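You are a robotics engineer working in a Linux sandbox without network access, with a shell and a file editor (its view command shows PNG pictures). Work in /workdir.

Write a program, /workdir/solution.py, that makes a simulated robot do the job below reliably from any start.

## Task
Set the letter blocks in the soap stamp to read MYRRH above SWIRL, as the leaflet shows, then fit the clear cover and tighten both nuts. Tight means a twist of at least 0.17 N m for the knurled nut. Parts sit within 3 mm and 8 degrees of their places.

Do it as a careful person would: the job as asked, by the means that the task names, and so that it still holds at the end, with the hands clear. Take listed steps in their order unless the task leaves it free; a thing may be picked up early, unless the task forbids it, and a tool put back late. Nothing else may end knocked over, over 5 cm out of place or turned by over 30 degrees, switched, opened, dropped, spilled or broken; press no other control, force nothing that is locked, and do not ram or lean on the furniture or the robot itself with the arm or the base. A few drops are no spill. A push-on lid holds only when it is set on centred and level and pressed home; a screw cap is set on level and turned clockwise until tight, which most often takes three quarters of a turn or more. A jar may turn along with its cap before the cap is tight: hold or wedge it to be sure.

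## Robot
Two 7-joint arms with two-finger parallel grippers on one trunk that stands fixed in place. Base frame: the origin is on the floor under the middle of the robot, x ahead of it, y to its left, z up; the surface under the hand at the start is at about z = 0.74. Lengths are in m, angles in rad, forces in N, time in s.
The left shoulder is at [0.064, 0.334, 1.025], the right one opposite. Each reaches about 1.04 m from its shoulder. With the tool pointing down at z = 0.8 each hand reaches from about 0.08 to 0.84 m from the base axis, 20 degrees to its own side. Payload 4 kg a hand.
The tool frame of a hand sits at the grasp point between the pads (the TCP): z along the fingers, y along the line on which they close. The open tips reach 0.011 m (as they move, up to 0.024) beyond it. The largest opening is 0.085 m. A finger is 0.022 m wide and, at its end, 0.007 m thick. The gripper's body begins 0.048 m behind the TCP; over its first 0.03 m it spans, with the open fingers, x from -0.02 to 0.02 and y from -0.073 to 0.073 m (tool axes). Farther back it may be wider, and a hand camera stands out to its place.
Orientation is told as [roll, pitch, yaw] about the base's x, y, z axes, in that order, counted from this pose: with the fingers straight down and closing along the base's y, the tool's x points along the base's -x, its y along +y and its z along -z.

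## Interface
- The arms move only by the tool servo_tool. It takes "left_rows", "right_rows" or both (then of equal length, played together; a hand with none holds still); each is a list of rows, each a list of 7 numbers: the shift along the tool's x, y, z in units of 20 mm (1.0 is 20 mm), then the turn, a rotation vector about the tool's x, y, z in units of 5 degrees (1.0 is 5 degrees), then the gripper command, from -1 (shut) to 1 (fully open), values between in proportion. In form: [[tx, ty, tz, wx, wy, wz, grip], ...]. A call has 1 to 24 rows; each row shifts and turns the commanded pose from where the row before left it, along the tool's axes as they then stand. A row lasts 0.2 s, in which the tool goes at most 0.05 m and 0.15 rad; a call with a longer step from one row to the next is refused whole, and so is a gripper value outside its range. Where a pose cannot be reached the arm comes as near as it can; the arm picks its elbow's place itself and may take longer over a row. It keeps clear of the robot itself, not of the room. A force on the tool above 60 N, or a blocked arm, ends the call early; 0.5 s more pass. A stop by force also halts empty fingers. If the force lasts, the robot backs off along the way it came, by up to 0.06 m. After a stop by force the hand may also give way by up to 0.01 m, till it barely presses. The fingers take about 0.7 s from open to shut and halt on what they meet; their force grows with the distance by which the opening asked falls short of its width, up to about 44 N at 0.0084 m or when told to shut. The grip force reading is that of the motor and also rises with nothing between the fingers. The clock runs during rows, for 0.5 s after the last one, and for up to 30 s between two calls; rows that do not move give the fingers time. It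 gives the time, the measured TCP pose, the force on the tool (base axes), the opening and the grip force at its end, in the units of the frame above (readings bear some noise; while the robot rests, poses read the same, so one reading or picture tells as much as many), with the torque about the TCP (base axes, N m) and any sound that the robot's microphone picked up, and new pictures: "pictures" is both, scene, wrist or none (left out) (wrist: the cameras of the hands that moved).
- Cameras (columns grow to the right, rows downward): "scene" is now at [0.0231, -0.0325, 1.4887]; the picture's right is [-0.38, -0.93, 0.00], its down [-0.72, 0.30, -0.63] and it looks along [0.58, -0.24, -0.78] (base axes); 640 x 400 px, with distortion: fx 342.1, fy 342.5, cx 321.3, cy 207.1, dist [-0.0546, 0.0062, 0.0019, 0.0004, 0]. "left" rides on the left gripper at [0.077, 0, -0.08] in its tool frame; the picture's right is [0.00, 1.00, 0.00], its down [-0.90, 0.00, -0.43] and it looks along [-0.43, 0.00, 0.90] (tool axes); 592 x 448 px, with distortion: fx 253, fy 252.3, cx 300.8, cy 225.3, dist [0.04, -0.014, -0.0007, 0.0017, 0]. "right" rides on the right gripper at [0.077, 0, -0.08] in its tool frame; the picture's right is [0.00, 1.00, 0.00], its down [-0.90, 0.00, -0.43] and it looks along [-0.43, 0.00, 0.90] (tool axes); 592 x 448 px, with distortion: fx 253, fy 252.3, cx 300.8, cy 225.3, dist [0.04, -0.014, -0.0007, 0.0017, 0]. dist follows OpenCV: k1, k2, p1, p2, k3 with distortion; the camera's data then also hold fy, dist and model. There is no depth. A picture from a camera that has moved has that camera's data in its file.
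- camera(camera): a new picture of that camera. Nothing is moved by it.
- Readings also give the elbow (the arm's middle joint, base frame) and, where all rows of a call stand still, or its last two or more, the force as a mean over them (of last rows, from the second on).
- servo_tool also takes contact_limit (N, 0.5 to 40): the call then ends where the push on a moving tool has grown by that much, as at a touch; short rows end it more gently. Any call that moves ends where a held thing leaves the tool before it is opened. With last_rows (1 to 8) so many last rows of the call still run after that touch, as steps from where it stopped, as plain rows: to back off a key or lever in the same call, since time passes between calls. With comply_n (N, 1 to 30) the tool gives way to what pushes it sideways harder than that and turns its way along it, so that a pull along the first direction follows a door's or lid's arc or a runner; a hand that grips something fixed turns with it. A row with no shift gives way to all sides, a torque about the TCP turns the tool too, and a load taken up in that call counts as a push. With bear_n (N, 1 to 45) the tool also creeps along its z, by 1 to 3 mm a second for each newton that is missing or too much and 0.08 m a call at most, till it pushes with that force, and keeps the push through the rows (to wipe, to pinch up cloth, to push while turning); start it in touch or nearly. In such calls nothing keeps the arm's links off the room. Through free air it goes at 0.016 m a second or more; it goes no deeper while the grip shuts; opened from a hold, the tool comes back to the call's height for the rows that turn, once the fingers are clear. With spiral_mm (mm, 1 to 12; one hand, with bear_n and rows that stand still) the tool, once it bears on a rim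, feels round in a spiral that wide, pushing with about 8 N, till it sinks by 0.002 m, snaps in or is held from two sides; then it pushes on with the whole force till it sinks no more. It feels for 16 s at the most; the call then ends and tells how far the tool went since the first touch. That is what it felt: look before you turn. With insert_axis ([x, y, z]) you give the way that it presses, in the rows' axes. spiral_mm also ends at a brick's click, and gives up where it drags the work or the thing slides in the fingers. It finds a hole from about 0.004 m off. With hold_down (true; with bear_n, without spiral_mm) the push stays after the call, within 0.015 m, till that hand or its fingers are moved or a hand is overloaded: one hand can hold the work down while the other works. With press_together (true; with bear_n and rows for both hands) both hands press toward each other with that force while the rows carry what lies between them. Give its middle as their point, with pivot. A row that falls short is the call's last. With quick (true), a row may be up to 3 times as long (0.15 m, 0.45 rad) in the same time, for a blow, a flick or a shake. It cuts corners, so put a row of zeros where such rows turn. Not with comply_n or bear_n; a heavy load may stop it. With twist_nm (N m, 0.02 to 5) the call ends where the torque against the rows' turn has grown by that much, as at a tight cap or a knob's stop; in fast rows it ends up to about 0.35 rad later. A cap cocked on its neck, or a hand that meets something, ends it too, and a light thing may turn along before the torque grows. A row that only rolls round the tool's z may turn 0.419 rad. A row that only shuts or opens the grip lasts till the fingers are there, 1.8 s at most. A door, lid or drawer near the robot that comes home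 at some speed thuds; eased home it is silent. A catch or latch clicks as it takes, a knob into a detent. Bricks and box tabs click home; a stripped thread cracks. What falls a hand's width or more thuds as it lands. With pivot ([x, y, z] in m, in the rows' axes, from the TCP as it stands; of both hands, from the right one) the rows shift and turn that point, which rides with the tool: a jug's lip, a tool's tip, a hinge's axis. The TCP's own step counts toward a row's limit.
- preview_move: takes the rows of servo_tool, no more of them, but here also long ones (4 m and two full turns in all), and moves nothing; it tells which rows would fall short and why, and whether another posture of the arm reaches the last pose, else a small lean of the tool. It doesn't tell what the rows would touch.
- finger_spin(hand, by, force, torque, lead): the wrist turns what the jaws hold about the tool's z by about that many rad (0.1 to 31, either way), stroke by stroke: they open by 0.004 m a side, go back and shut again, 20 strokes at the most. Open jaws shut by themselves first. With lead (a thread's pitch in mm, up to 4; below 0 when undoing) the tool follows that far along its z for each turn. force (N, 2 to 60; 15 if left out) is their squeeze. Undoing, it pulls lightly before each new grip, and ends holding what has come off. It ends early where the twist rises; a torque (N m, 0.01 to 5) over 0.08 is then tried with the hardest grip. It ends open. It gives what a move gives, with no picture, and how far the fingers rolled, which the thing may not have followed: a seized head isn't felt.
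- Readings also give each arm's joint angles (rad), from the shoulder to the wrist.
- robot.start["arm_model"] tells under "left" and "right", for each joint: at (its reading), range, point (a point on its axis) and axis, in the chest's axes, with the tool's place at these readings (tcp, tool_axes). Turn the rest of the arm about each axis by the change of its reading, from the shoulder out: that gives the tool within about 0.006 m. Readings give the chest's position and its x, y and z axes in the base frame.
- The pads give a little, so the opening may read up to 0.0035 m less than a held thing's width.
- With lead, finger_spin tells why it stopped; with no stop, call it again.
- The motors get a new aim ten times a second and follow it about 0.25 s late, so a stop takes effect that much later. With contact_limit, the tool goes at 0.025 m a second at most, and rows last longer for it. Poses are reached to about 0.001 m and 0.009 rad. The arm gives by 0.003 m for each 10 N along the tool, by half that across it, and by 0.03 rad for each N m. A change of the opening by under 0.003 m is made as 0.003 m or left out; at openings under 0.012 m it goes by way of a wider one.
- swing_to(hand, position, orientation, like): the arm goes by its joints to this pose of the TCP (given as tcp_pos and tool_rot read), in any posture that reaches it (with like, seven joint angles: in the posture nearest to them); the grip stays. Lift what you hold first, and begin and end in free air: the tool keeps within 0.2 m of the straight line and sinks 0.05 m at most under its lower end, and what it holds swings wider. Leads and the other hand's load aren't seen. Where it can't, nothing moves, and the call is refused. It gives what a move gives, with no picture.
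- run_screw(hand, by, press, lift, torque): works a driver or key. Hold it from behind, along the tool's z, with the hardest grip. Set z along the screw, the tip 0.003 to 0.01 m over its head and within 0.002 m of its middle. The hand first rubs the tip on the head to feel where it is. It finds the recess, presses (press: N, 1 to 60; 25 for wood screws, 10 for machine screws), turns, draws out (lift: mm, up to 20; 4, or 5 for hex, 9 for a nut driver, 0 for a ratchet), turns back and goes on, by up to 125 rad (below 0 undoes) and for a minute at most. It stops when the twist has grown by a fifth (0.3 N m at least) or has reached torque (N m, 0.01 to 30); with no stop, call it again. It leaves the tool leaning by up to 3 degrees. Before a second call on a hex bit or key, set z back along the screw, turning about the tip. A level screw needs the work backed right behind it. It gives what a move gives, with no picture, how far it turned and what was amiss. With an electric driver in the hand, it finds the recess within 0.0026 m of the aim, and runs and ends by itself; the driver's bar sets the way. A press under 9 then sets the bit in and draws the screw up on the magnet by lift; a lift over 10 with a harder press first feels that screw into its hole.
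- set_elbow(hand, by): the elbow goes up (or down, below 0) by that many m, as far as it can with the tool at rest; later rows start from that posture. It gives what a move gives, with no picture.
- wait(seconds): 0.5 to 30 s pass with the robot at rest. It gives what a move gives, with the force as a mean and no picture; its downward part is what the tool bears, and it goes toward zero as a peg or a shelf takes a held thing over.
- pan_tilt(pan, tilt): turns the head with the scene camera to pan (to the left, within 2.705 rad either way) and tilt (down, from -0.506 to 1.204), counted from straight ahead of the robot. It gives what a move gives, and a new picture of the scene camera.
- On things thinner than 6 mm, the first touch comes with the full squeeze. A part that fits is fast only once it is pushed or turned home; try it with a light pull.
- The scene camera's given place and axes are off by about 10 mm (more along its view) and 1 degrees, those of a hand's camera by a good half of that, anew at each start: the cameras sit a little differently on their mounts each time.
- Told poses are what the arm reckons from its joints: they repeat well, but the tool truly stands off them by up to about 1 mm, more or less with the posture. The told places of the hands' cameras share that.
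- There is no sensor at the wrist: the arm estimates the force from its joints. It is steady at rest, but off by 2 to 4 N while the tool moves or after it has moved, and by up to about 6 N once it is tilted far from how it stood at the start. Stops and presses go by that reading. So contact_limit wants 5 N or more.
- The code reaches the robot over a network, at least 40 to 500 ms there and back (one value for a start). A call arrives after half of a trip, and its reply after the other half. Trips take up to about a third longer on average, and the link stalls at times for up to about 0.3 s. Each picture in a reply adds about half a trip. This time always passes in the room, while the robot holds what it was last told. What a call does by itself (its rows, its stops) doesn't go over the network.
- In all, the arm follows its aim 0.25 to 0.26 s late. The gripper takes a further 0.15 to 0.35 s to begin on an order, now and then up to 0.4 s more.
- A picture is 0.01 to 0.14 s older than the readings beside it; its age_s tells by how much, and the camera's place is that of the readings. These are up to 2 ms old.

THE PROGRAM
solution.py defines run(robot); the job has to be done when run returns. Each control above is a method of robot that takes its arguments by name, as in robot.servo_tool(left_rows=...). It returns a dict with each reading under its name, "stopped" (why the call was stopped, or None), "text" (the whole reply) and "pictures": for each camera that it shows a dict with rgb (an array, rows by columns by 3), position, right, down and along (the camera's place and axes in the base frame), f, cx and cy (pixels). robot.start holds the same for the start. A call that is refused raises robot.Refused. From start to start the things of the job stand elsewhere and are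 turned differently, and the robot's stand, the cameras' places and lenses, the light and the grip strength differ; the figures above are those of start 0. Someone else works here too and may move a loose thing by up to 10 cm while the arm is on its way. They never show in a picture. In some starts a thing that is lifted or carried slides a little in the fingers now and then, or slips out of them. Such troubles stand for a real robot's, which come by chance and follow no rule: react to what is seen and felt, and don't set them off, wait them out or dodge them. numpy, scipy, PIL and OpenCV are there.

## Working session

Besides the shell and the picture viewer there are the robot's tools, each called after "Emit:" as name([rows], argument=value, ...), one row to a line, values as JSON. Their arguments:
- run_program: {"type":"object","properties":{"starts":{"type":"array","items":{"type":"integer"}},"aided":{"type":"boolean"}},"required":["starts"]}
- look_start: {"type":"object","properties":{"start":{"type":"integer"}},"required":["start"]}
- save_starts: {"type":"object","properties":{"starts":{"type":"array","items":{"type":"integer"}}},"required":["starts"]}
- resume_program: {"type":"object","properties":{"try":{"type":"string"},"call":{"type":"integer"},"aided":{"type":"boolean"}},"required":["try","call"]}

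Start 0 reads:
clock: 0.0
left_tcp_pos: [0.3758, -0.0123, 1.039]
left_tool_rot: [-0.002, 0.0, 0.001]
left_wrist_force: [0.0, 0.0, 0.0]
left_torque: [0.0, 0.0, 0.0]
left_width: 0.0853
left_grasp_force: 0.1
left_joint angles: [0.853, 0.384, 0.047, 1.4, -0.021, 1.358, 2.334]
left_elbow: [0.168, 0.2148, 1.4148]
right_tcp_pos: [0.4365, -0.4501, 1.0709]
right_tool_rot: [-0.002, 0.0, 0.0]
right_wrist_force: [0.0, 0.0, 0.0]
right_torque: [0.0, 0.0, 0.0]
right_width: 0.0853
right_grasp_force: 0.2
right_joint angles: [0.394, 0.262, 0.929, 1.569, -0.211, 1.415, -2.594]
right_elbow: [0.1679, -0.294, 1.43]
chest position: [-0.0, 0.0001, 1.0249]
chest axes: [[1.0, 0.0, 0.0], [0.0, 1.0, 0.0], [0.0, 0.0, 1.0]]
head pan, tilt: [-0.389, 0.892]
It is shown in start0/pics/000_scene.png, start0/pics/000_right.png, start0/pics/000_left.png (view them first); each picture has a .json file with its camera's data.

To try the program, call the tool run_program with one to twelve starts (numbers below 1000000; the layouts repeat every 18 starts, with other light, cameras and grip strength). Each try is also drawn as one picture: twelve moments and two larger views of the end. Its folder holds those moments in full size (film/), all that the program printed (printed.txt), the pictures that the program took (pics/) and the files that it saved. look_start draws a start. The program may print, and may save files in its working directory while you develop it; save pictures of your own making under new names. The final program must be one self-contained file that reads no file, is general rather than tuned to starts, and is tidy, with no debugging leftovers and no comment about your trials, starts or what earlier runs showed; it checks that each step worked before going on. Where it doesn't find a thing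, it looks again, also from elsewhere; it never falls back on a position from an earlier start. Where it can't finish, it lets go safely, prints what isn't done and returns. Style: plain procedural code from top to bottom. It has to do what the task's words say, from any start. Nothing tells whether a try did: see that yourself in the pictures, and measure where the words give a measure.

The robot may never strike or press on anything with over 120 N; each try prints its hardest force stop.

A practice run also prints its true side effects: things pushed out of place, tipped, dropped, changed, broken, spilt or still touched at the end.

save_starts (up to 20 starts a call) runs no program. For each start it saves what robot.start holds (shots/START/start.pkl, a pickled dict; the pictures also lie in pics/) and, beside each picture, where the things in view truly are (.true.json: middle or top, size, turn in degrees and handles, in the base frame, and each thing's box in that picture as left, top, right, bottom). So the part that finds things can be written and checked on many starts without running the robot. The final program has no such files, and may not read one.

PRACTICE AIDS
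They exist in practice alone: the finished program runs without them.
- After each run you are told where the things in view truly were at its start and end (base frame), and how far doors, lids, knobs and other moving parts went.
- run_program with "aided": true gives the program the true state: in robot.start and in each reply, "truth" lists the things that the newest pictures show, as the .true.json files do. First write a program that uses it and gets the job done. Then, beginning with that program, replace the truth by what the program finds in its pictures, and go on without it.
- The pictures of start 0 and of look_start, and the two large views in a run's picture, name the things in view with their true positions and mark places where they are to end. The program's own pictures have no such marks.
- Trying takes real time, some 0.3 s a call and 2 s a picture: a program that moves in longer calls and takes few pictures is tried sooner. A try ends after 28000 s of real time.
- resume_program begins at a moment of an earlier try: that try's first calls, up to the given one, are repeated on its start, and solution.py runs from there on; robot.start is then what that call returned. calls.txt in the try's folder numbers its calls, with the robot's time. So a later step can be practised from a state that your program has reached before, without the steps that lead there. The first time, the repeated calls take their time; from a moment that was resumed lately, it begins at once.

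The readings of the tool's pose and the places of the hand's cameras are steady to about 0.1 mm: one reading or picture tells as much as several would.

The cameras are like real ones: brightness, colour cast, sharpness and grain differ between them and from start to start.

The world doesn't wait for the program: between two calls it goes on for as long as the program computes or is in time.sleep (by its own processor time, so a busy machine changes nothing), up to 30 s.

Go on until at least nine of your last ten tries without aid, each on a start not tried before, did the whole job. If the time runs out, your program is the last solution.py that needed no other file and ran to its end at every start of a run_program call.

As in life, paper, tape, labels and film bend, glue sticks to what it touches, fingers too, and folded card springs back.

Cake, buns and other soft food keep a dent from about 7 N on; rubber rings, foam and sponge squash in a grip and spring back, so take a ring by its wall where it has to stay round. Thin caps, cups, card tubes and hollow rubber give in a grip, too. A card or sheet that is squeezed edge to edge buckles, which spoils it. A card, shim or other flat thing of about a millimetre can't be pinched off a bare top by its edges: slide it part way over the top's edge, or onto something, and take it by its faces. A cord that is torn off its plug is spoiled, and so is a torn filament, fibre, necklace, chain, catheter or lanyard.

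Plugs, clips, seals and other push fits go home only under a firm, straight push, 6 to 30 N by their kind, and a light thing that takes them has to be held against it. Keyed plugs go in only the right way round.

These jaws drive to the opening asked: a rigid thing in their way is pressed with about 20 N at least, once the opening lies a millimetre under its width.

```bash
cd /workdir && ls -laR . | head -50 && cat start0/pics/*.json
```

```text
.:
total 16
drwxr-xr-x  4 agent agent 4096 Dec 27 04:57 .
drwxr-xr-x 22 root  root  4096 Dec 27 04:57 ..
drwxr-xr-x  2 agent agent 4096 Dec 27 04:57 pics
drwxr-xr-x  3 agent agent 4096 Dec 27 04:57 start0

./pics:
total 8
drwxr-xr-x 2 agent agent 4096 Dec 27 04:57 .
drwxr-xr-x 4 agent agent 4096 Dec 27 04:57 ..

./start0:
total 12
drwxr-xr-x 3 agent agent 4096 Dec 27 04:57 .
drwxr-xr-x 4 agent agent 4096 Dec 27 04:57 ..
drwxr-xr-x 2 agent agent 4096 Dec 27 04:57 pics

./start0/pics:
total 1096
drwxr-xr-x 2 agent agent   4096 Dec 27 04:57 .
drwxr-xr-x 3 agent agent   4096 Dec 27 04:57 ..
-rw-r--r-- 1 agent agent    272 Jan  1  1970 000_left.json
-rw-r--r-- 1 agent agent 321228 Jan  1  1970 000_left.png
-rw-r--r-- 1 agent agent    273 Jan  1  1970 000_right.json
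-rw-r--r-- 1 agent agent 367604 Jan  1  1970 000_right.png
-rw-r--r-- 1 agent agent    276 Jan  1  1970 000_scene.json
-rw-r--r-- 1 agent agent 406778 Jan  1  1970 000_scene.png
{"position": [0.2989, -0.0123, 1.1187], "right": [-0.0021, 1.0, -0.003], "down": [0.9029, 0.0031, 0.4298], "along": [0.4298, -0.0017, -0.9029], "f": 253.0, "cx": 300.8, "cy": 225.3, "fy": 252.3, "dist": [0.04, -0.014, -0.0007, 0.0017, 0], "model": "radial", "age_s": 0.04}{"position": [0.3594, -0.4509, 1.1499], "right": [-0.0001, 1.0, -0.0019], "down": [0.9023, 0.001, 0.4312], "along": [0.4312, -0.0017, -0.9023], "f": 253.0, "cx": 300.8, "cy": 225.3, "fy": 252.3, "dist": [0.04, -0.014, -0.0007, 0.0017, 0], "model": "radial", "age_s": 0.042}{"position": [0.0231, -0.0325, 1.4887], "right": [-0.3801, -0.925, 0.0], "down": [-0.7196, 0.2957, -0.6283], "along": [0.5812, -0.2388, -0.778], "f": 342.1, "cx": 321.3, "cy": 207.1, "fy": 342.5, "dist": [-0.0546, 0.0062, 0.0019, 0.0004, 0], "model": "radial", "age_s": 0.036}
```

View /workdir/start0/pics/000_scene.png

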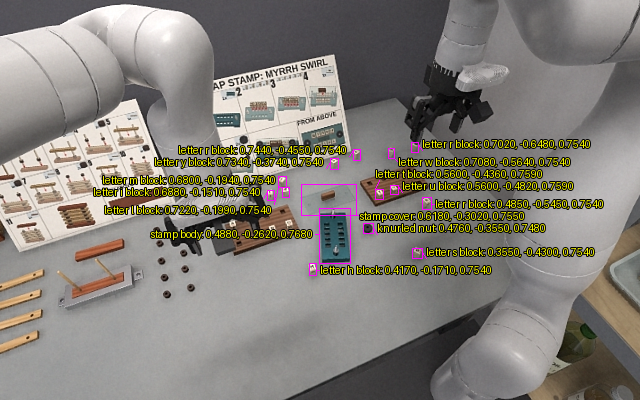

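View /workdir/start0/pics/000_right.png

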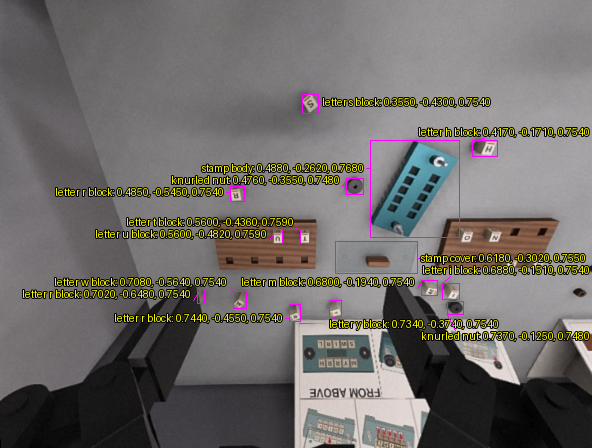

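View /workdir/start0/pics/000_left.png

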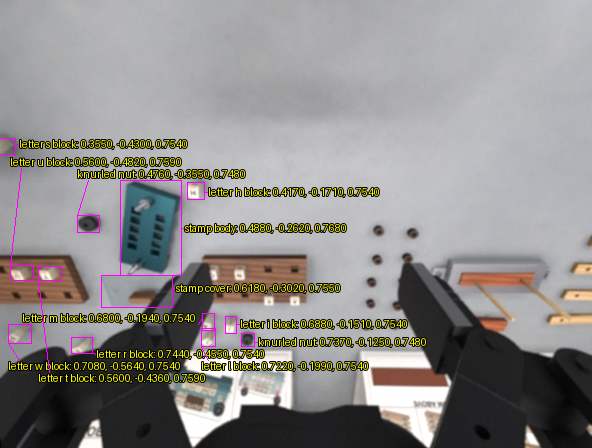

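Emit:
save_starts(starts=[0,1,2,3,4,5,6,7,8,9,10,11,12,13,14,15,16,17])

```text
shots/0: start.pkl, pics/000_scene.true.json, pics/000_right.true.json, pics/000_left.true.json
shots/1: start.pkl, pics/000_scene.true.json, pics/000_right.true.json, pics/000_left.true.json
shots/2: start.pkl, pics/000_scene.true.json, pics/000_right.true.json, pics/000_left.true.json
shots/3: start.pkl, pics/000_scene.true.json, pics/000_right.true.json, pics/000_left.true.json
shots/4: start.pkl, pics/000_scene.true.json, pics/000_right.true.json, pics/000_left.true.json
shots/5: start.pkl, pics/000_scene.true.json, pics/000_right.true.json, pics/000_left.true.json
shots/6: start.pkl, pics/000_scene.true.json, pics/000_right.true.json, pics/000_left.true.json
shots/7: start.pkl, pics/000_scene.true.json, pics/000_right.true.json, pics/000_left.true.json
shots/8: start.pkl, pics/000_scene.true.json, pics/000_right.true.json, pics/000_left.true.json
shots/9: start.pkl, pics/000_scene.true.json, pics/000_right.true.json, pics/000_left.true.json
shots/10: start.pkl, pics/000_scene.true.json, pics/000_right.true.json, pics/000_left.true.json
shots/11: start.pkl, pics/000_scene.true.json, pics/000_right.true.json, pics/000_left.true.json
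shots/12: start.pkl, pics/000_scene.true.json, pics/000_right.true.json, pics/000_left.true.json
shots/13: start.pkl, pics/000_scene.true.json, pics/000_right.true.json, pics/000_left.true.json
shots/14: start.pkl, pics/000_scene.true.json, pics/000_right.true.json, pics/000_left.true.json
shots/15: start.pkl, pics/000_scene.true.json, pics/000_right.true.json, pics/000_left.true.json
shots/16: start.pkl, pics/000_scene.true.json, pics/000_right.true.json, pics/000_left.true.json
shots/17: start.pkl, pics/000_scene.true.json, pics/000_right.true.json, pics/000_left.true.json
```

```bash
cd /workdir && nproc && free -g && python3 -c "import cv2, numpy, scipy, PIL; print(cv2.__version__, numpy.__version__, scipy.__version__, PIL.__version__)"; python3 --version; pip list 2>/dev/null; fc-list | head
```

```text
2
               total        used        free      shared  buff/cache   available
Mem:               3           0           3           0           0           3
Swap:              0           0           0
4.12.0 2.3.5 1.16.1 12.3.0
Python 3.13.15bash: fc-list: command not found
```

```bash
cd /workdir && ls -R shots/0 && cat shots/0/pics/000_right.true.json && python3 -c "
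import pickle
d=pickle.load(open('shots/0/start.pkl','rb'))
for k,v in d.items():
    if k=='pictures':
        for c,p in v.items():
            print(c,{kk:(vv if kk!='rgb' else vv.shape) for kk,vv in p.items()})
    else: print(k,repr(v))
"
```

```text
shots/0:
pics
start.pkl

shots/0/pics:
000_left.json
000_left.png
000_left.true.json
000_right.json
000_right.png
000_right.true.json
000_scene.json
000_scene.png
000_scene.true.json
{"time_s": 0.0, "things": [{"name": "stamp body", "centre": [0.488, -0.262, 0.768], "size": [0.144, 0.07, 0.055], "yaw": -21.0, "tilt": 0, "foot_top_z": [0.74, 0.795], "box": [370, 140, 459, 237]}, {"name": "letter m block", "centre": [0.68, -0.194, 0.754], "size": [0.015, 0.018, 0.029], "yaw": 168.0, "tilt": 0, "foot_top_z": [0.74, 0.769], "box": [421, 280, 437, 295]}, {"name": "letter y block", "centre": [0.734, -0.374, 0.754], "size": [0.015, 0.018, 0.029], "yaw": 18.0, "tilt": 0, "foot_top_z": [0.74, 0.769], "box": [329, 300, 341, 317]}, {"name": "letter r block", "centre": [0.744, -0.455, 0.754], "size": [0.015, 0.018, 0.029], "yaw": 25.0, "tilt": 0, "foot_top_z": [0.74, 0.769], "box": [289, 304, 300, 321]}, {"name": "letter r block", "centre": [0.702, -0.648, 0.754], "size": [0.015, 0.018, 0.029], "yaw": 122.0, "tilt": 0, "foot_top_z": [0.74, 0.769], "box": [197, 289, 204, 303]}, {"name": "letter h block", "centre": [0.417, -0.171, 0.754], "size": [0.015, 0.018, 0.029], "yaw": -96.0, "tilt": 0, "foot_top_z": [0.74, 0.769], "box": [472, 140, 497, 156]}, {"name": "letter s block", "centre": [0.355, -0.43, 0.754], "size": [0.015, 0.018, 0.029], "yaw": -54.0, "tilt": 0, "foot_top_z": [0.74, 0.769], "box": [302, 94, 318, 113]}, {"name": "letter w block", "centre": [0.708, -0.564, 0.754], "size": [0.015, 0.018, 0.029], "yaw": 44.0, "tilt":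 0, "foot_top_z": [0.74, 0.769], "box": [233, 291, 246, 308]}, {"name": "letter i block", "centre": [0.688, -0.151, 0.754], "size": [0.015, 0.018, 0.029], "yaw": -100.0, "tilt": 0, "foot_top_z": [0.74, 0.769], "box": [442, 283, 459, 299]}, {"name": "letter r block", "centre": [0.485, -0.545, 0.754], "size": [0.015, 0.018, 0.029], "yaw": -85.0, "tilt": 0, "foot_top_z": [0.74, 0.769], "box": [230, 186, 244, 201]}, {"name": "letter l block", "centre": [0.722, -0.199, 0.754], "size": [0.015, 0.018, 0.029], "yaw": -143.0, "tilt": 0, "foot_top_z": [0.74, 0.769]}, {"name": "stamp cover", "centre": [0.618, -0.302, 0.755], "size": [0.144, 0.066, 0.03], "yaw": -91.0, "tilt": 0, "foot_top_z": [0.74, 0.77], "box": [335, 241, 417, 273]}, {"name": "knurled nut", "centre": [0.737, -0.125, 0.748], "size": [0.025, 0.025, 0.016], "yaw": 18.0, "tilt": 0, "foot_top_z": [0.74, 0.756], "box": [447, 301, 463, 314]}, {"name": "knurled nut", "centre": [0.476, -0.355, 0.748], "size": [0.025, 0.025, 0.016], "yaw": -34.0, "tilt": 0, "foot_top_z": [0.74, 0.756], "box": [346, 178, 363, 194]}, {"name": "letter t block", "centre": [0.56, -0.436, 0.759], "size": [0.015, 0.018, 0.029], "yaw": -90.0, "tilt": 0, "foot_top_z": [0.745, 0.774], "box": [300, 229, 309, 243]}, {"name": "letter u block", "centre": [0.56, -0.482, 0.759], "size": [0.015, 0.018, 0.029], "yaw": -90.0, "tilt": 0, "foot_top_z": [0.745, 0.774], "box": [273, 229, 282, 243]}]}stopped None
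text 'clock: 0.0\nleft_tcp_pos: [0.3758, -0.0123, 1.039]\nleft_tool_rot: [-0.002, 0.0, 0.001]\nleft_wrist_force: [0.0, 0.0, 0.0]\nleft_torque: [0.0, 0.0, 0.0]\nleft_width: 0.0853\nleft_grasp_force: 0.1\nleft_joint angles: [0.853, 0.384, 0.047, 1.4, -0.021, 1.358, 2.334]\nleft_elbow: [0.168, 0.2148, 1.4148]\nright_tcp_pos: [0.4365, -0.4501, 1.0709]\nright_tool_rot: [-0.002, 0.0, 0.0]\nright_wrist_force: [0.0, 0.0, 0.0]\nright_torque: [0.0, 0.0, 0.0]\nright_width: 0.0853\nright_grasp_force: 0.2\nright_joint angles: [0.394, 0.262, 0.929, 1.569, -0.211, 1.415, -2.594]\nright_elbow: [0.1679, -0.294, 1.43]\nchest position: [-0.0, 0.0001, 1.0249]\nchest axes: [[1.0, 0.0, 0.0], [0.0, 1.0, 0.0], [0.0, 0.0, 1.0]]\nhead pan, tilt: [-0.389, 0.892]'
clock 0.0
left_tcp_pos [0.3758, -0.0123, 1.039]
left_tool_rot [-0.002, 0.0, 0.001]
left_wrist_force [0.0, 0.0, 0.0]
left_torque [0.0, 0.0, 0.0]
left_width 0.0853
left_grasp_force 0.1
left_joint angles [0.853, 0.384, 0.047, 1.4, -0.021, 1.358, 2.334]
left_elbow [0.168, 0.2148, 1.4148]
right_tcp_pos [0.4365, -0.4501, 1.0709]
right_tool_rot [-0.002, 0.0, 0.0]
right_wrist_force [0.0, 0.0, 0.0]
right_torque [0.0, 0.0, 0.0]
right_width 0.0853
right_grasp_force 0.2
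right_joint angles [0.394, 0.262, 0.929, 1.569, -0.211, 1.415, -2.594]
right_elbow [0.1679, -0.294, 1.43]
chest position [-0.0, 0.0001, 1.0249]
chest axes [[1.0, 0.0, 0.0], [0.0, 1.0, 0.0], [0.0, 0.0, 1.0]]
head pan, tilt [-0.389, 0.892]
scene {'position': array([ 0.0231, -0.0325,  1.4887]), 'right': array([-0.3801, -0.925 ,  0.    ]), 'down': array([-0.7196,  0.2957, -0.6283]), 'along': array([ 0.5812, -0.2388, -0.778 ]), 'f': 342.1, 'cx': 321.3, 'cy': 207.1, 'fy': 342.5, 'dist': array([-0.0546,  0.0062,  0.0019,  0.0004,  0.    ]), 'model': 'radial', 'age_s': 0.036, 'rgb': (400, 640, 3)}
right {'position': array([ 0.3594, -0.4509,  1.1499]), 'right': array([-1.0e-04,  1.0e+00, -1.9e-03]), 'down': array([0.9023, 0.001 , 0.4312]), 'along': array([ 0.4312, -0.0017, -0.9023]), 'f': 253.0, 'cx': 300.8, 'cy': 225.3, 'fy': 252.3, 'dist': array([ 0.04  , -0.014 , -0.0007,  0.0017,  0.    ]), 'model': 'radial', 'age_s': 0.042, 'rgb': (448, 592, 3)}
left {'position': array([ 0.2989, -0.0123,  1.1187]), 'right': array([-0.0021,  1.    , -0.003 ]), 'down': array([0.9029, 0.0031, 0.4298]), 'along': array([ 0.4298, -0.0017, -0.9029]), 'f': 253.0, 'cx': 300.8, 'cy': 225.3, 'fy': 252.3, 'dist': array([ 0.04  , -0.014 , -0.0007,  0.0017,  0.    ]), 'model': 'radial', 'age_s': 0.04, 'rgb': (448, 592, 3)}
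arm_model {'left': {'at': [0.85364, 0.38397, 0.04747, 1.3994, -0.02025, 1.35752, 2.33438], 'range': [[-3.05433, 3.05433], [-2.19911, 2.19911], [-3.05433, 3.05433], [0.03491, 2.53073], [-3.05433, 3.05433], [-2.04204, 2.04204], [-3.05433, 3.05433]], 'point': [[0.06, 0.33, -0.1284], [0.0641, 0.3335, 0.0], [0.1207, 0.2783, 0.1951], [0.1679, 0.2145, 0.39], [0.3044, 0.0631, 0.346], [0.376, -0.0117, 0.3236], [0.3757, -0.0121, 0.1562]], 'axis': [[0.0, 0.0, -1.0], [0.7537, 0.6572, 0.0], [0.2463, -0.2824, 0.9272], [0.7239, 0.6897, 0.0178], [0.6771, -0.7051, -0.2107], [0.721, 0.6929, -0.002], [-0.0008, -0.0021, -1.0]], 'slides': [False, False, False, False, False, False, False], 'tcp': [0.3756, -0.0124, 0.0141], 'tool_axes': [[-1.0, -0.002, 0.0008], [-0.002, 1.0, -0.0021], [-0.0008, -0.0021, -1.0]]}, 'right': {'at': [0.39514, 0.26162, 0.92782, 1.56905, -0.21049, 1.41581, -2.59286], 'range': [[-3.05433, 3.05433], [-2.19911, 2.19911], [-3.05433, 3.05433], [0.03491, 2.53073], [-3.05433, 3.05433], [-2.04204, 2.04204], [-3.05433, 3.05433]], 'point': [[0.06, -0.33, -0.1284], [0.0621, -0.335, 0.0], [0.1148, -0.3199, 0.2032], [0.1681, -0.2935, 0.4051], [0.3469, -0.3955, 0.3718], [0.4363, -0.45, 0.3556], [0.4364, -0.45, 0.1881]], 'axis': [[0.0, 0.0, 1.0], [-0.385, 0.9229, 0.0], [-0.2387, -0.0996, -0.966], [0.4826, 0.851, -0.207], [-0.8431, 0.5154, 0.1534], [0.5215, 0.8532, -0.0005], [-0.0005, 0.0009, 1.0]], 'slides': [False, False, False, False, False, False, False], 'tcp': [0.4365, -0.4501, 0.0461], 'tool_axes': [[-1.0, -0.0001, -0.0005], [-0.0001, 1.0, -0.0009], [0.0005, -0.0009, -1.0]]}}
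```

```bash
cd /workdir && mkdir -p dev && python3 -c "
from PIL import Image
import numpy as np
for g in range(3):
    ims=[Image.open(f'shots/{s}/pics/000_scene.png').convert('RGB') for s in range(g*6,g*6+6)]
    W=Image.new('RGB',(1280,1200))
    for i,im in enumerate(ims): W.paste(im,((i%2)*640,(i//2)*400))
    W.save(f'dev/scenes{g}.png')
"
```

```text
(no output)
```

View /workdir/dev/scenes0.png

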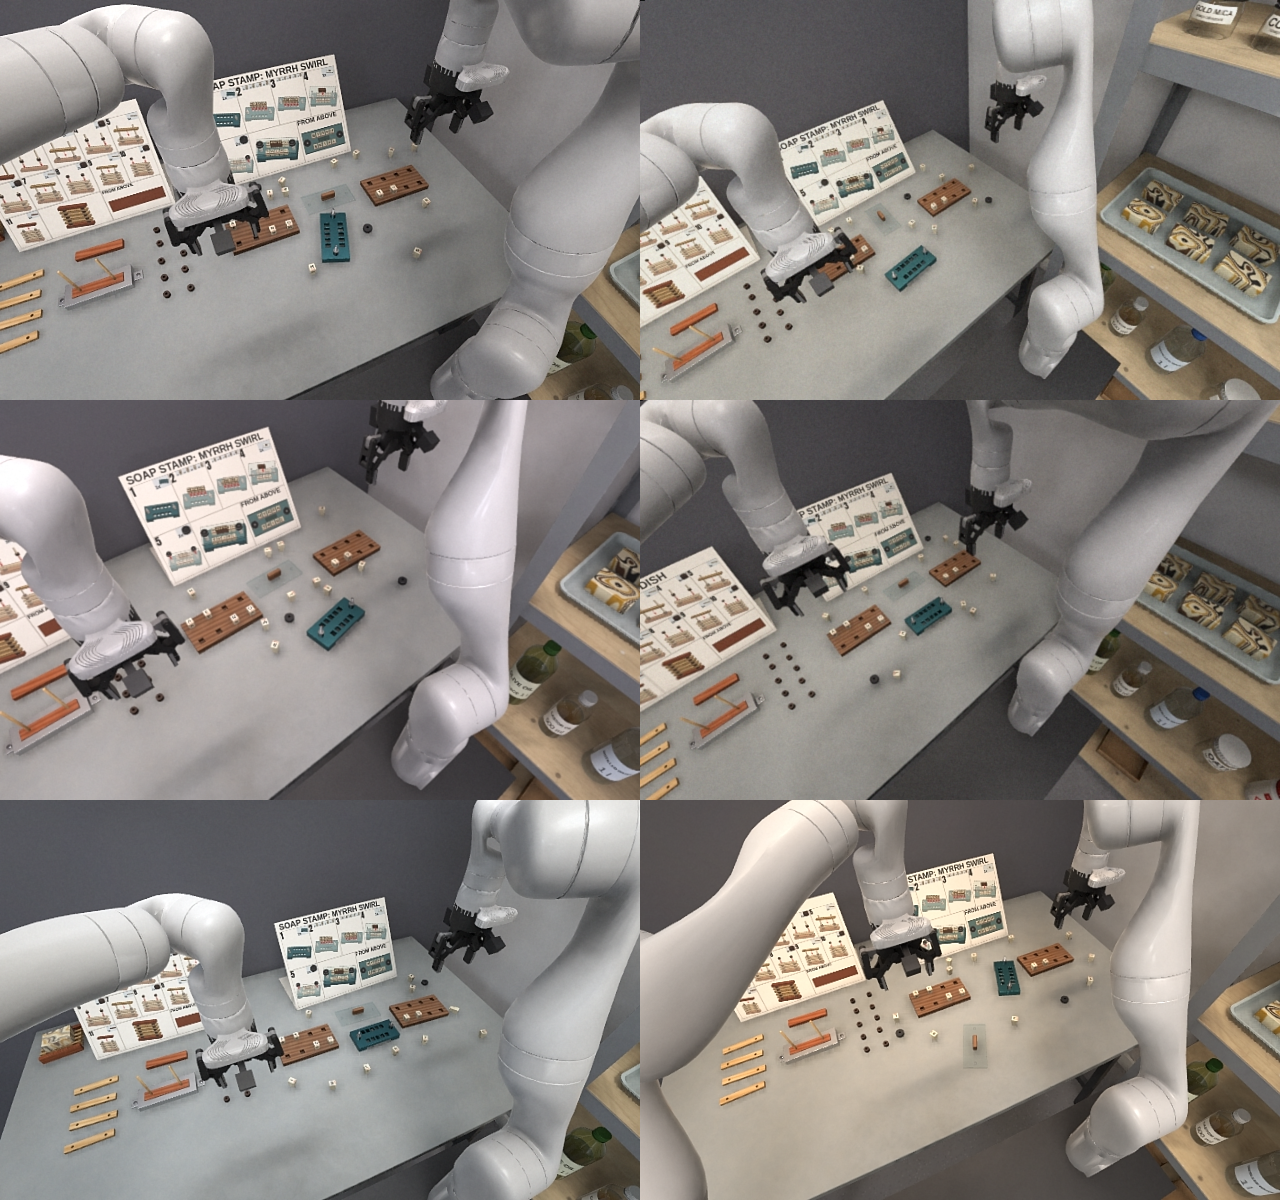

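View /workdir/dev/scenes1.png

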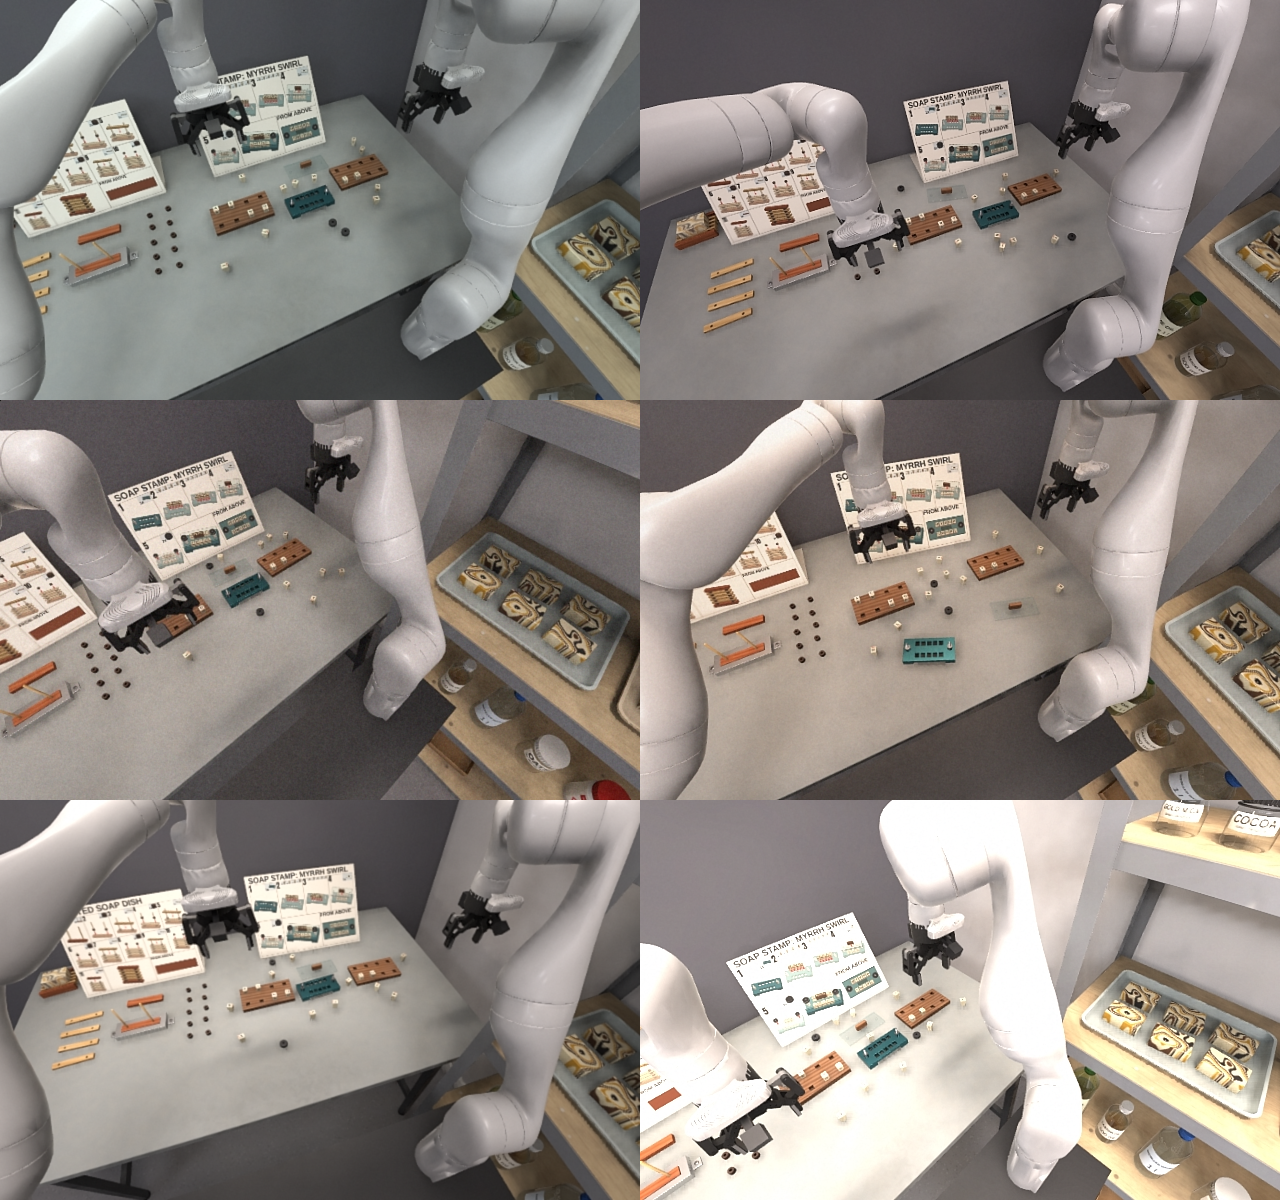

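View /workdir/dev/scenes2.png

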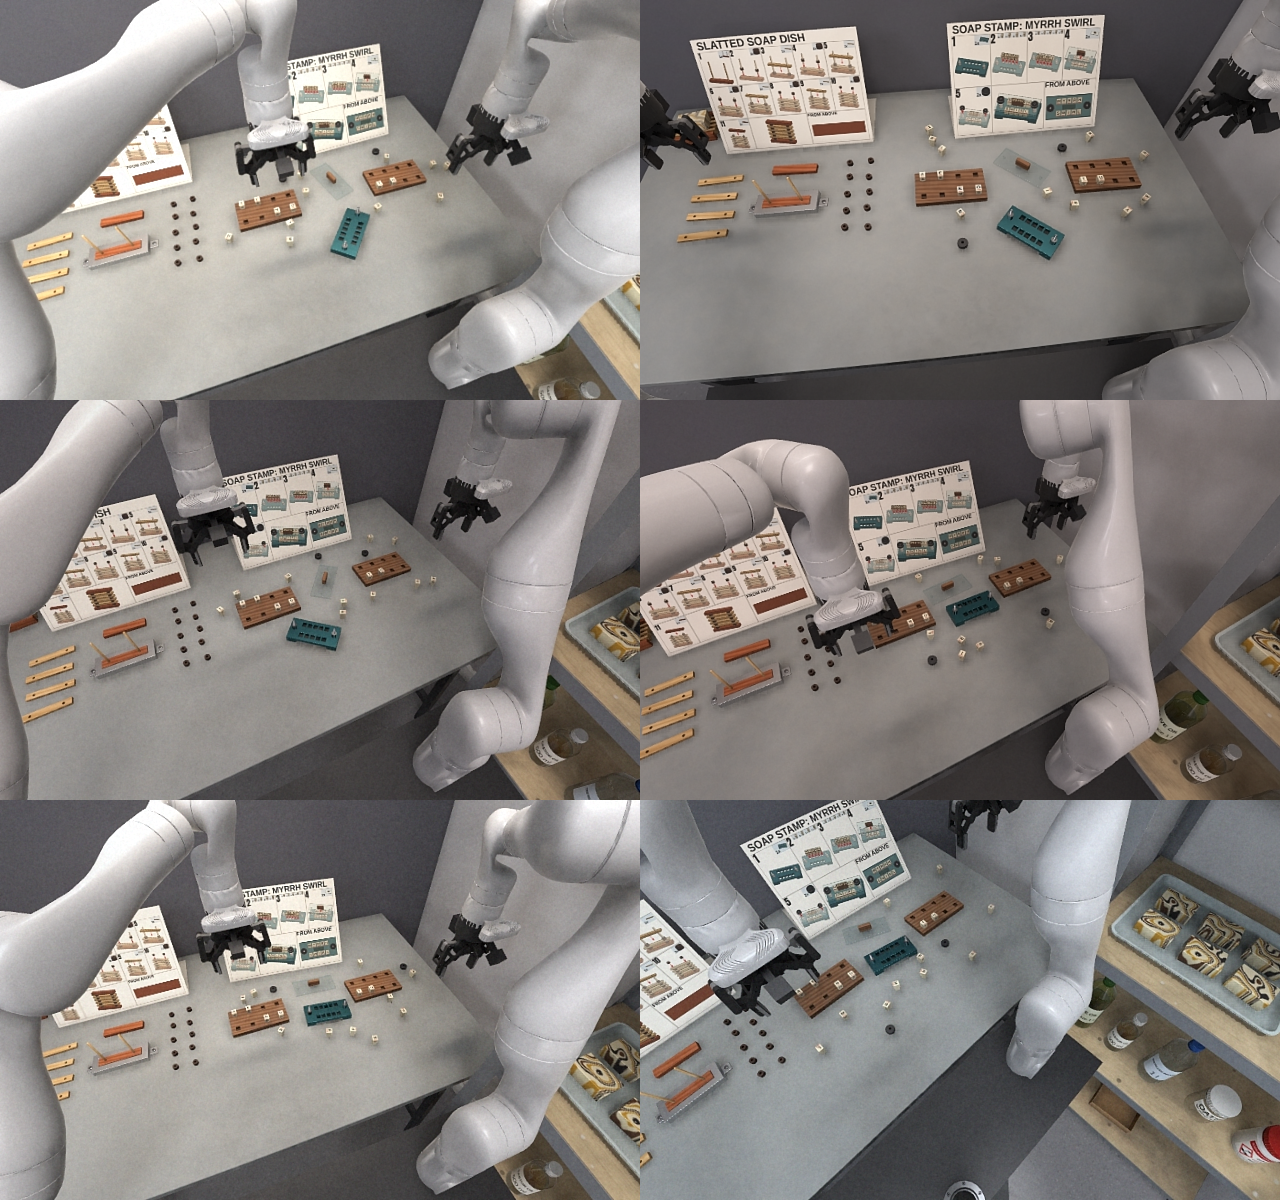

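```bash
cd /workdir && cat > dev/tab.py <<'E'
import json,pickle,sys
for s in range(18):
    T={}
    for c in ('scene','right','left'):
        for t in json.load(open(f'shots/{s}/pics/000_{c}.true.json'))['things']:
            T[(t['name'],tuple(t['centre']))]=t
    d=pickle.load(open(f'shots/{s}/start.pkl','rb'))
    print('---',s,'R',d['right_tcp_pos'],d['right_tool_rot'],'L',d['left_tcp_pos'],d['left_tool_rot'],d['chest position'])
    print('; '.join(f"{n.replace('letter ','').replace(' block','').replace('stamp ','').replace('knurled ','')} {c[0]:.3f},{c[1]:.3f},{t['foot_top_z'][0]} y{t['yaw']:.0f}"+(f" TILT{t['tilt']}" if t['tilt'] else '') for (n,c),t in T.items()))
E
python3 dev/tab.py
```

```text
--- 0 R [0.4365, -0.4501, 1.0709] [-0.002, 0.0, 0.0] L [0.3758, -0.0123, 1.039] [-0.002, 0.0, 0.001] [-0.0, 0.0001, 1.0249]
body 0.488,-0.262,0.74 y-21; m 0.680,-0.194,0.74 y168; y 0.734,-0.374,0.74 y18; r 0.744,-0.455,0.74 y25; r 0.702,-0.648,0.74 y122; h 0.417,-0.171,0.74 y-96; s 0.355,-0.430,0.74 y-54; w 0.708,-0.564,0.74 y44; i 0.688,-0.151,0.74 y-100; r 0.485,-0.545,0.74 y-85; l 0.722,-0.199,0.74 y-143; cover 0.618,-0.302,0.74 y-91; nut 0.737,-0.125,0.74 y18; nut 0.476,-0.355,0.74 y-34; t 0.560,-0.436,0.745 y-90; u 0.560,-0.482,0.745 y-90
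--- 1 R [0.4511, -0.602, 1.0662] [0.0, 0.0, -0.002] L [0.375, -0.0366, 1.0369] [0.0, -0.002, 0.002] [0.0002, 0.0, 1.0248]
body 0.468,-0.240,0.74 y95; m 0.560,-0.121,0.74 y136; y 0.685,-0.684,0.74 y77; r 0.719,-0.559,0.74 y-5; r 0.601,-0.336,0.74 y-168; h 0.730,-0.046,0.74 y128; s 0.822,-0.540,0.74 y93; w 0.533,-0.379,0.74 y51; i 0.759,-0.182,0.74 y-97; r 0.534,-0.561,0.74 y-149; l 0.758,-0.117,0.74 y105; cover 0.705,-0.277,0.74 y-1; nut 0.731,-0.402,0.74 y-133; nut 0.513,-0.610,0.74 y-62; u 0.610,-0.482,0.745 y-90; spacer ring 0.541,0.113,0.74 y-90
--- 2 R [0.4656, -0.5831, 1.0772] [0.0, 0.0, 0.0] L [0.3763, -0.0039, 1.0024] [0.0, 0.0, 0.0] [0.0002, 0.0001, 1.0249]
body 0.408,-0.416,0.74 y101; m 0.507,-0.272,0.74 y74; y 0.540,-0.456,0.74 y168; r 0.717,-0.460,0.74 y-17; r 0.512,-0.593,0.74 y25; h 0.708,-0.172,0.74 y-88; s 0.500,-0.461,0.74 y107; w 0.776,-0.658,0.74 y142; i 0.718,-0.416,0.74 y-19; r 0.438,-0.255,0.74 y39; l 0.541,-0.374,0.74 y-9; cover 0.633,-0.381,0.74 y91; nut 0.492,-0.333,0.74 y4; nut 0.407,-0.650,0.74 y-88; spacer ring 0.491,0.013,0.74 y-90; spacer ring 0.496,0.070,0.74 y-90
--- 3 R [0.3556, -0.4551, 1.0613] [0.0, 0.0, 0.0] L [0.4511, -0.0906, 1.0699] [-0.002, 0.0, 0.0] [0.0001, -0.0001, 1.0249]
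body 0.478,-0.341,0.74 y89; m 0.711,-0.241,0.74 y90; y 0.677,-0.639,0.74 y177; r 0.450,-0.615,0.74 y135; r 0.711,-0.487,0.74 y169; h 0.467,-0.233,0.74 y122; s 0.736,-0.632,0.74 y83; w 0.427,-0.449,0.74 y57; i 0.698,-0.087,0.74 y127; r 0.386,-0.454,0.74 y-163; l 0.372,-0.146,0.74 y140; cover 0.646,-0.360,0.74 y-88; nut 0.408,-0.091,0.74 y178; nut 0.796,-0.586,0.74 y-83; n 0.560,-0.168,0.745 y-90; o 0.560,-0.214,0.745 y-90
--- 4 R [0.4488, -0.5296, 1.0645] [0.0, 0.0, -0.002] L [0.3766, -0.0103, 1.0057] [0.002, 0.0, 0.0] [0.0001, -0.0001, 1.0248]
body 0.538,-0.408,0.74 y-90; m 0.421,-0.211,0.74 y-12; y 0.456,-0.539,0.74 y-124; r 0.405,-0.727,0.74 y-15; r 0.454,-0.432,0.74 y-84; h 0.697,-0.243,0.74 y-39; s 0.532,-0.719,0.74 y-57 TILT90; w 0.672,-0.638,0.74 y-43; i 0.471,-0.111,0.74 y-46; r 0.724,-0.668,0.74 y-72; l 0.431,-0.322,0.74 y-95; cover 0.646,-0.403,0.74 y-92; nut 0.634,-0.054,0.74 y-70; nut 0.689,-0.709,0.74 y-101; spacer ring 0.491,0.013,0.74 y-90; spacer ring 0.496,0.070,0.74 y-90
--- 5 R [0.5228, -0.5589, 1.0045] [0.0, 0.0, 0.0] L [0.4523, -0.0828, 1.0674] [0.0, -0.002, -0.002] [0.0002, 0.0001, 1.0247]
body 0.617,-0.432,0.74 y-21; m 0.500,-0.124,0.74 y118; y 0.478,-0.670,0.74 y57; r 0.782,-0.545,0.74 y-7; r 0.751,-0.375,0.74 y-14; h 0.726,-0.268,0.74 y-163; s 0.565,-0.749,0.74 y135; w 0.703,-0.754,0.74 y6; i 0.768,-0.284,0.74 y131; r 0.445,-0.362,0.74 y-34; l 0.609,-0.041,0.74 y79; cover 0.426,-0.221,0.74 y-25; nut 0.555,-0.035,0.74 y-34; nut 0.451,-0.552,0.74 y-102; t 0.610,-0.536,0.745 y-90; u 0.610,-0.582,0.745 y-90
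--- 6 R [0.4256, -0.5006, 1.0532] [0.0, 0.002, -0.001] L [0.5422, -0.0446, 1.0622] [0.0, 0.0, 0.0] [-0.0, -0.0001, 1.0247]
body 0.538,-0.250,0.74 y-90; m 0.615,-0.192,0.74 y-177; y 0.721,-0.508,0.74 y-131; r 0.451,-0.439,0.74 y168; r 0.619,-0.235,0.74 y140; h 0.716,-0.085,0.74 y-1; s 0.491,-0.469,0.74 y-119; w 0.615,-0.300,0.74 y-110; i 0.425,0.047,0.74 y-3; r 0.667,-0.513,0.74 y-144; l 0.480,-0.086,0.74 y-37; cover 0.686,-0.301,0.74 y-90; nut 0.436,-0.281,0.74 y-172; nut 0.392,-0.300,0.74 y86; n 0.560,-0.068,0.745 y-90; o 0.560,-0.114,0.745 y-90
--- 7 R [0.4629, -0.5936, 1.0176] [-0.002, 0.0, 0.002] L [0.3759, -0.0158, 0.9961] [0.0, 0.0, 0.0] [0.0, 0.0, 1.0247]
body 0.538,-0.410,0.74 y-93; m 0.412,-0.401,0.74 y171; y 0.364,-0.527,0.74 y115; r 0.684,-0.531,0.74 y165; r 0.621,-0.726,0.74 y71; h 0.541,-0.064,0.74 y-36; s 0.447,-0.364,0.74 y-31; w 0.618,-0.482,0.74 y144; i 0.407,-0.360,0.74 y49; r 0.627,-0.372,0.74 y-164; l 0.477,-0.242,0.74 y-172; cover 0.703,-0.296,0.74 y76; nut 0.792,-0.148,0.74 y61; nut 0.353,-0.589,0.74 y-28; u 0.560,-0.582,0.745 y-90; spacer ring 0.491,0.013,0.74 y-90
--- 8 R [0.5155, -0.5481, 1.0254] [0.0, -0.002, 0.0] L [0.3756, -0.0228, 1.0332] [0.0, 0.0, -0.002] [-0.0003, -0.0001, 1.0247]
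body 0.599,-0.263,0.74 y-95; m 0.752,-0.098,0.74 y63; y 0.413,-0.401,0.74 y-148; r 0.751,-0.469,0.74 y-76; r 0.518,-0.375,0.74 y-79; h 0.739,-0.422,0.74 y-157; s 0.482,-0.503,0.74 y-69; w 0.439,-0.551,0.74 y148; i 0.780,-0.273,0.74 y-31; r 0.719,-0.523,0.74 y36; l 0.499,-0.007,0.74 y5; cover 0.706,-0.268,0.74 y-98; nut 0.778,-0.224,0.74 y-108; nut 0.492,-0.248,0.74 y-33; u 0.610,-0.432,0.745 y-90; holder 0.638,-0.455,0.74 y-90
--- 9 R [0.4915, -0.5698, 0.9909] [0.0, 0.0, 0.0] L [0.5349, -0.095, 0.9907] [-0.002, 0.0, 0.0] [-0.0002, 0.0001, 1.0247]
body 0.368,-0.115,0.74 y-113; m 0.600,-0.272,0.74 y94; y 0.566,-0.627,0.74 y127; r 0.650,-0.197,0.74 y169; r 0.545,-0.185,0.74 y163; h 0.427,0.026,0.74 y77; s 0.554,-0.312,0.74 y-68; w 0.707,-0.521,0.74 y127; i 0.673,-0.277,0.74 y-32; r 0.389,-0.583,0.74 y105; l 0.477,-0.061,0.74 y-67; cover 0.391,-0.411,0.74 y-105; nut 0.587,-0.221,0.74 y117; nut 0.469,-0.220,0.74 y-69; o 0.560,-0.114,0.745 y-90; n 0.560,-0.068,0.745 y-90
--- 10 R [0.4821, -0.5813, 1.0143] [0.0, 0.0, -0.001] L [0.5431, 0.0218, 1.0853] [0.0, 0.0, 0.0] [0.0, 0.0001, 1.0246]
body 0.668,-0.225,0.74 y-85; m 0.661,0.082,0.74 y-22; y 0.573,-0.256,0.74 y165; r 0.840,-0.174,0.74 y-127; r 0.553,-0.171,0.74 y179; h 0.529,0.062,0.74 y-170; s 0.602,-0.425,0.74 y49; w 0.545,-0.462,0.74 y46; i 0.655,-0.337,0.74 y-153; r 0.718,-0.593,0.74 y27; l 0.773,-0.081,0.74 y-64; cover 0.763,-0.250,0.74 y-87; nut 0.476,-0.057,0.74 y168; nut 0.847,-0.096,0.74 y-94; u 0.660,-0.432,0.745 y-90; n 0.660,-0.068,0.745 y-90
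--- 11 R [0.4664, -0.4291, 1.0397] [-0.002, -0.002, 0.0] L [0.3756, 0.0144, 1.0143] [0.0, 0.002, 0.0] [-0.0, 0.0002, 1.0247]
body 0.588,-0.300,0.74 y-90; m 0.744,-0.122,0.74 y21; y 0.787,-0.312,0.74 y67; r 0.648,-0.295,0.74 y-9; r 0.481,-0.298,0.74 y63; h 0.472,-0.091,0.74 y177; s 0.751,-0.474,0.74 y2; w 0.550,-0.621,0.74 y-32; i 0.546,-0.460,0.74 y-147; r 0.796,-0.252,0.74 y152; l 0.505,-0.181,0.74 y100; cover 0.713,-0.300,0.74 y-87; nut 0.784,-0.168,0.74 y-74; nut 0.552,-0.407,0.74 y-43; t 0.610,-0.436,0.745 y-90; u 0.610,-0.482,0.745 y-90
--- 12 R [0.3764, -0.4848, 1.0035] [0.0, -0.002, 0.002] L [0.4535, -0.0746, 1.0276] [0.0, 0.002, 0.0] [0.0001, 0.0001, 1.0247]
body 0.437,-0.246,0.74 y141; m 0.460,-0.078,0.74 y164; y 0.591,-0.595,0.74 y87; r 0.609,-0.167,0.74 y164; r 0.571,-0.637,0.74 y-77; h 0.521,0.076,0.74 y-120; s 0.464,-0.543,0.74 y67; w 0.488,-0.348,0.74 y-166; i 0.682,-0.173,0.74 y156; r 0.666,-0.463,0.74 y66; l 0.513,-0.093,0.74 y15; cover 0.640,-0.260,0.74 y18; nut 0.691,-0.116,0.74 y64; nut 0.713,-0.447,0.74 y-63; n 0.560,-0.068,0.745 y-90; o 0.560,-0.114,0.745 y-90
--- 13 R [0.4593, -0.5123, 1.0292] [0.0, 0.0, 0.0] L [0.5163, 0.4621, 1.0004] [0.0, 0.0, 0.002] [-0.0001, 0.0002, 1.025]
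body 0.435,-0.223,0.74 y-132; m 0.747,-0.009,0.74 y-26; y 0.461,-0.469,0.74 y32; r 0.494,-0.345,0.74 y176; r 0.721,-0.457,0.74 y-68; h 0.791,-0.002,0.74 y-150; s 0.635,-0.587,0.74 y-60; w 0.494,-0.533,0.74 y-146; i 0.537,-0.287,0.74 y15; r 0.496,-0.062,0.74 y-61; l 0.708,-0.033,0.74 y-131; cover 0.637,-0.244,0.74 y47; nut 0.421,-0.059,0.74 y130; nut 0.692,-0.370,0.74 y115; dowelled rail 0.578,0.370,0.748 y-90; dish slat 0.508,0.570,0.74 y-87
--- 14 R [0.4658, -0.6129, 1.0036] [0.0, 0.0, 0.0] L [0.5401, -0.0568, 1.0708] [0.0, 0.002, 0.0] [-0.0002, 0.0, 1.0246]
body 0.486,-0.232,0.74 y51; m 0.511,-0.337,0.74 y-25; y 0.548,-0.359,0.74 y-12; r 0.535,-0.455,0.74 y54; r 0.788,-0.598,0.74 y171; h 0.720,-0.244,0.74 y-160; s 0.521,-0.616,0.74 y53; w 0.739,-0.674,0.74 y23; i 0.674,-0.009,0.74 y-65; r 0.508,-0.671,0.74 y-128; l 0.719,-0.070,0.74 y8; cover 0.669,-0.353,0.74 y144; nut 0.784,-0.382,0.74 y73; nut 0.729,-0.542,0.74 y-152; u 0.610,-0.532,0.745 y-90; t 0.610,-0.486,0.745 y-90
--- 15 R [0.5145, -0.5489, 0.9888] [0.0, 0.002, 0.0] L [0.375, -0.037, 1.0184] [0.0, 0.0, 0.0] [-0.0, 0.0001, 1.0248]
body 0.542,-0.356,0.74 y-90; m 0.669,-0.123,0.74 y48; y 0.711,-0.476,0.74 y41; r 0.680,-0.523,0.74 y160; r 0.387,-0.523,0.74 y113; h 0.724,-0.257,0.74 y-167; s 0.592,-0.716,0.74 y133; w 0.447,-0.271,0.74 y-153; i 0.406,-0.252,0.74 y-141; r 0.409,-0.307,0.74 y-176; l 0.505,-0.204,0.74 y-22; cover 0.650,-0.325,0.74 y-85; nut 0.432,-0.177,0.74 y157; nut 0.432,-0.541,0.74 y-165; u 0.560,-0.532,0.745 y-90; t 0.560,-0.486,0.745 y-90
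--- 16 R [0.4034, -0.5237, 1.0132] [0.0, 0.001, 0.0] L [0.5426, -0.0304, 1.0624] [0.0, 0.0, 0.0] [-0.0001, -0.0, 1.0248]
body 0.579,-0.259,0.74 y-97; m 0.551,-0.098,0.74 y48; y 0.558,-0.477,0.74 y76; r 0.635,-0.613,0.74 y110; r 0.477,-0.304,0.74 y-29; h 0.721,-0.014,0.74 y82; s 0.487,-0.486,0.74 y84; w 0.425,-0.351,0.74 y-106; i 0.751,-0.457,0.74 y85; r 0.497,-0.233,0.74 y162; l 0.738,-0.053,0.74 y-167; cover 0.714,-0.260,0.74 y-94; nut 0.739,-0.121,0.74 y-96; nut 0.685,-0.606,0.74 y-66; n 0.610,-0.068,0.745 y-90; o 0.610,-0.114,0.745 y-90
--- 17 R [0.4184, -0.5133, 1.0875] [0.002, 0.0, 0.0] L [0.3754, -0.0211, 1.0587] [0.0, 0.0, 0.0] [-0.0002, 0.0002, 1.0247]
body 0.549,-0.294,0.74 y-99; m 0.474,-0.075,0.74 y-93; y 0.728,-0.659,0.74 y-99; r 0.423,-0.316,0.74 y114; r 0.461,-0.641,0.74 y8; h 0.448,-0.235,0.74 y157; s 0.368,-0.459,0.74 y6; w 0.471,-0.346,0.74 y-80; i 0.727,-0.418,0.74 y-175; r 0.414,-0.176,0.74 y22; l 0.436,0.023,0.74 y92; cover 0.690,-0.300,0.74 y-112; nut 0.357,-0.139,0.74 y80; nut 0.466,-0.439,0.74 y-171; u 0.560,-0.482,0.745 y-90; spacer ring 0.491,0.113,0.74 y-90
```

Emit:
look_start(start=4)

```text
clock: 0.0
left_tcp_pos: [0.3766, -0.0103, 1.0057]
left_tool_rot: [0.002, 0.0, 0.0]
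left_wrist_force: [0.0, 0.0, 0.0]
left_torque: [0.0, 0.0, 0.0]
left_width: 0.0852
left_grasp_force: 0.0
left_joint angles: [0.775, 0.407, -0.066, 1.477, 0.028, 1.26, 2.297]
left_elbow: [0.182, 0.2181, 1.4111]
right_tcp_pos: [0.4488, -0.5296, 1.0645]
right_tool_rot: [0.0, 0.0, -0.002]
right_wrist_force: [0.0, 0.0, 0.0]
right_torque: [0.0, 0.0, 0.0]
right_width: 0.0852
right_grasp_force: 0.0
right_joint angles: [-0.003, 0.342, 0.681, 1.447, -0.215, 1.428, -2.456]
right_elbow: [0.2039, -0.3371, 1.4199]
chest position: [0.0001, -0.0001, 1.0248]
chest axes: [[1.0, -0.0002, 0.0], [0.0002, 1.0, 0.0], [0.0, 0.0, 1.0]]
head pan, tilt: [-0.375, 0.799]
pictures: runs/002_start4/pics/000_scene.png, runs/002_start4/pics/000_right.png, runs/002_start4/pics/000_left.png
```

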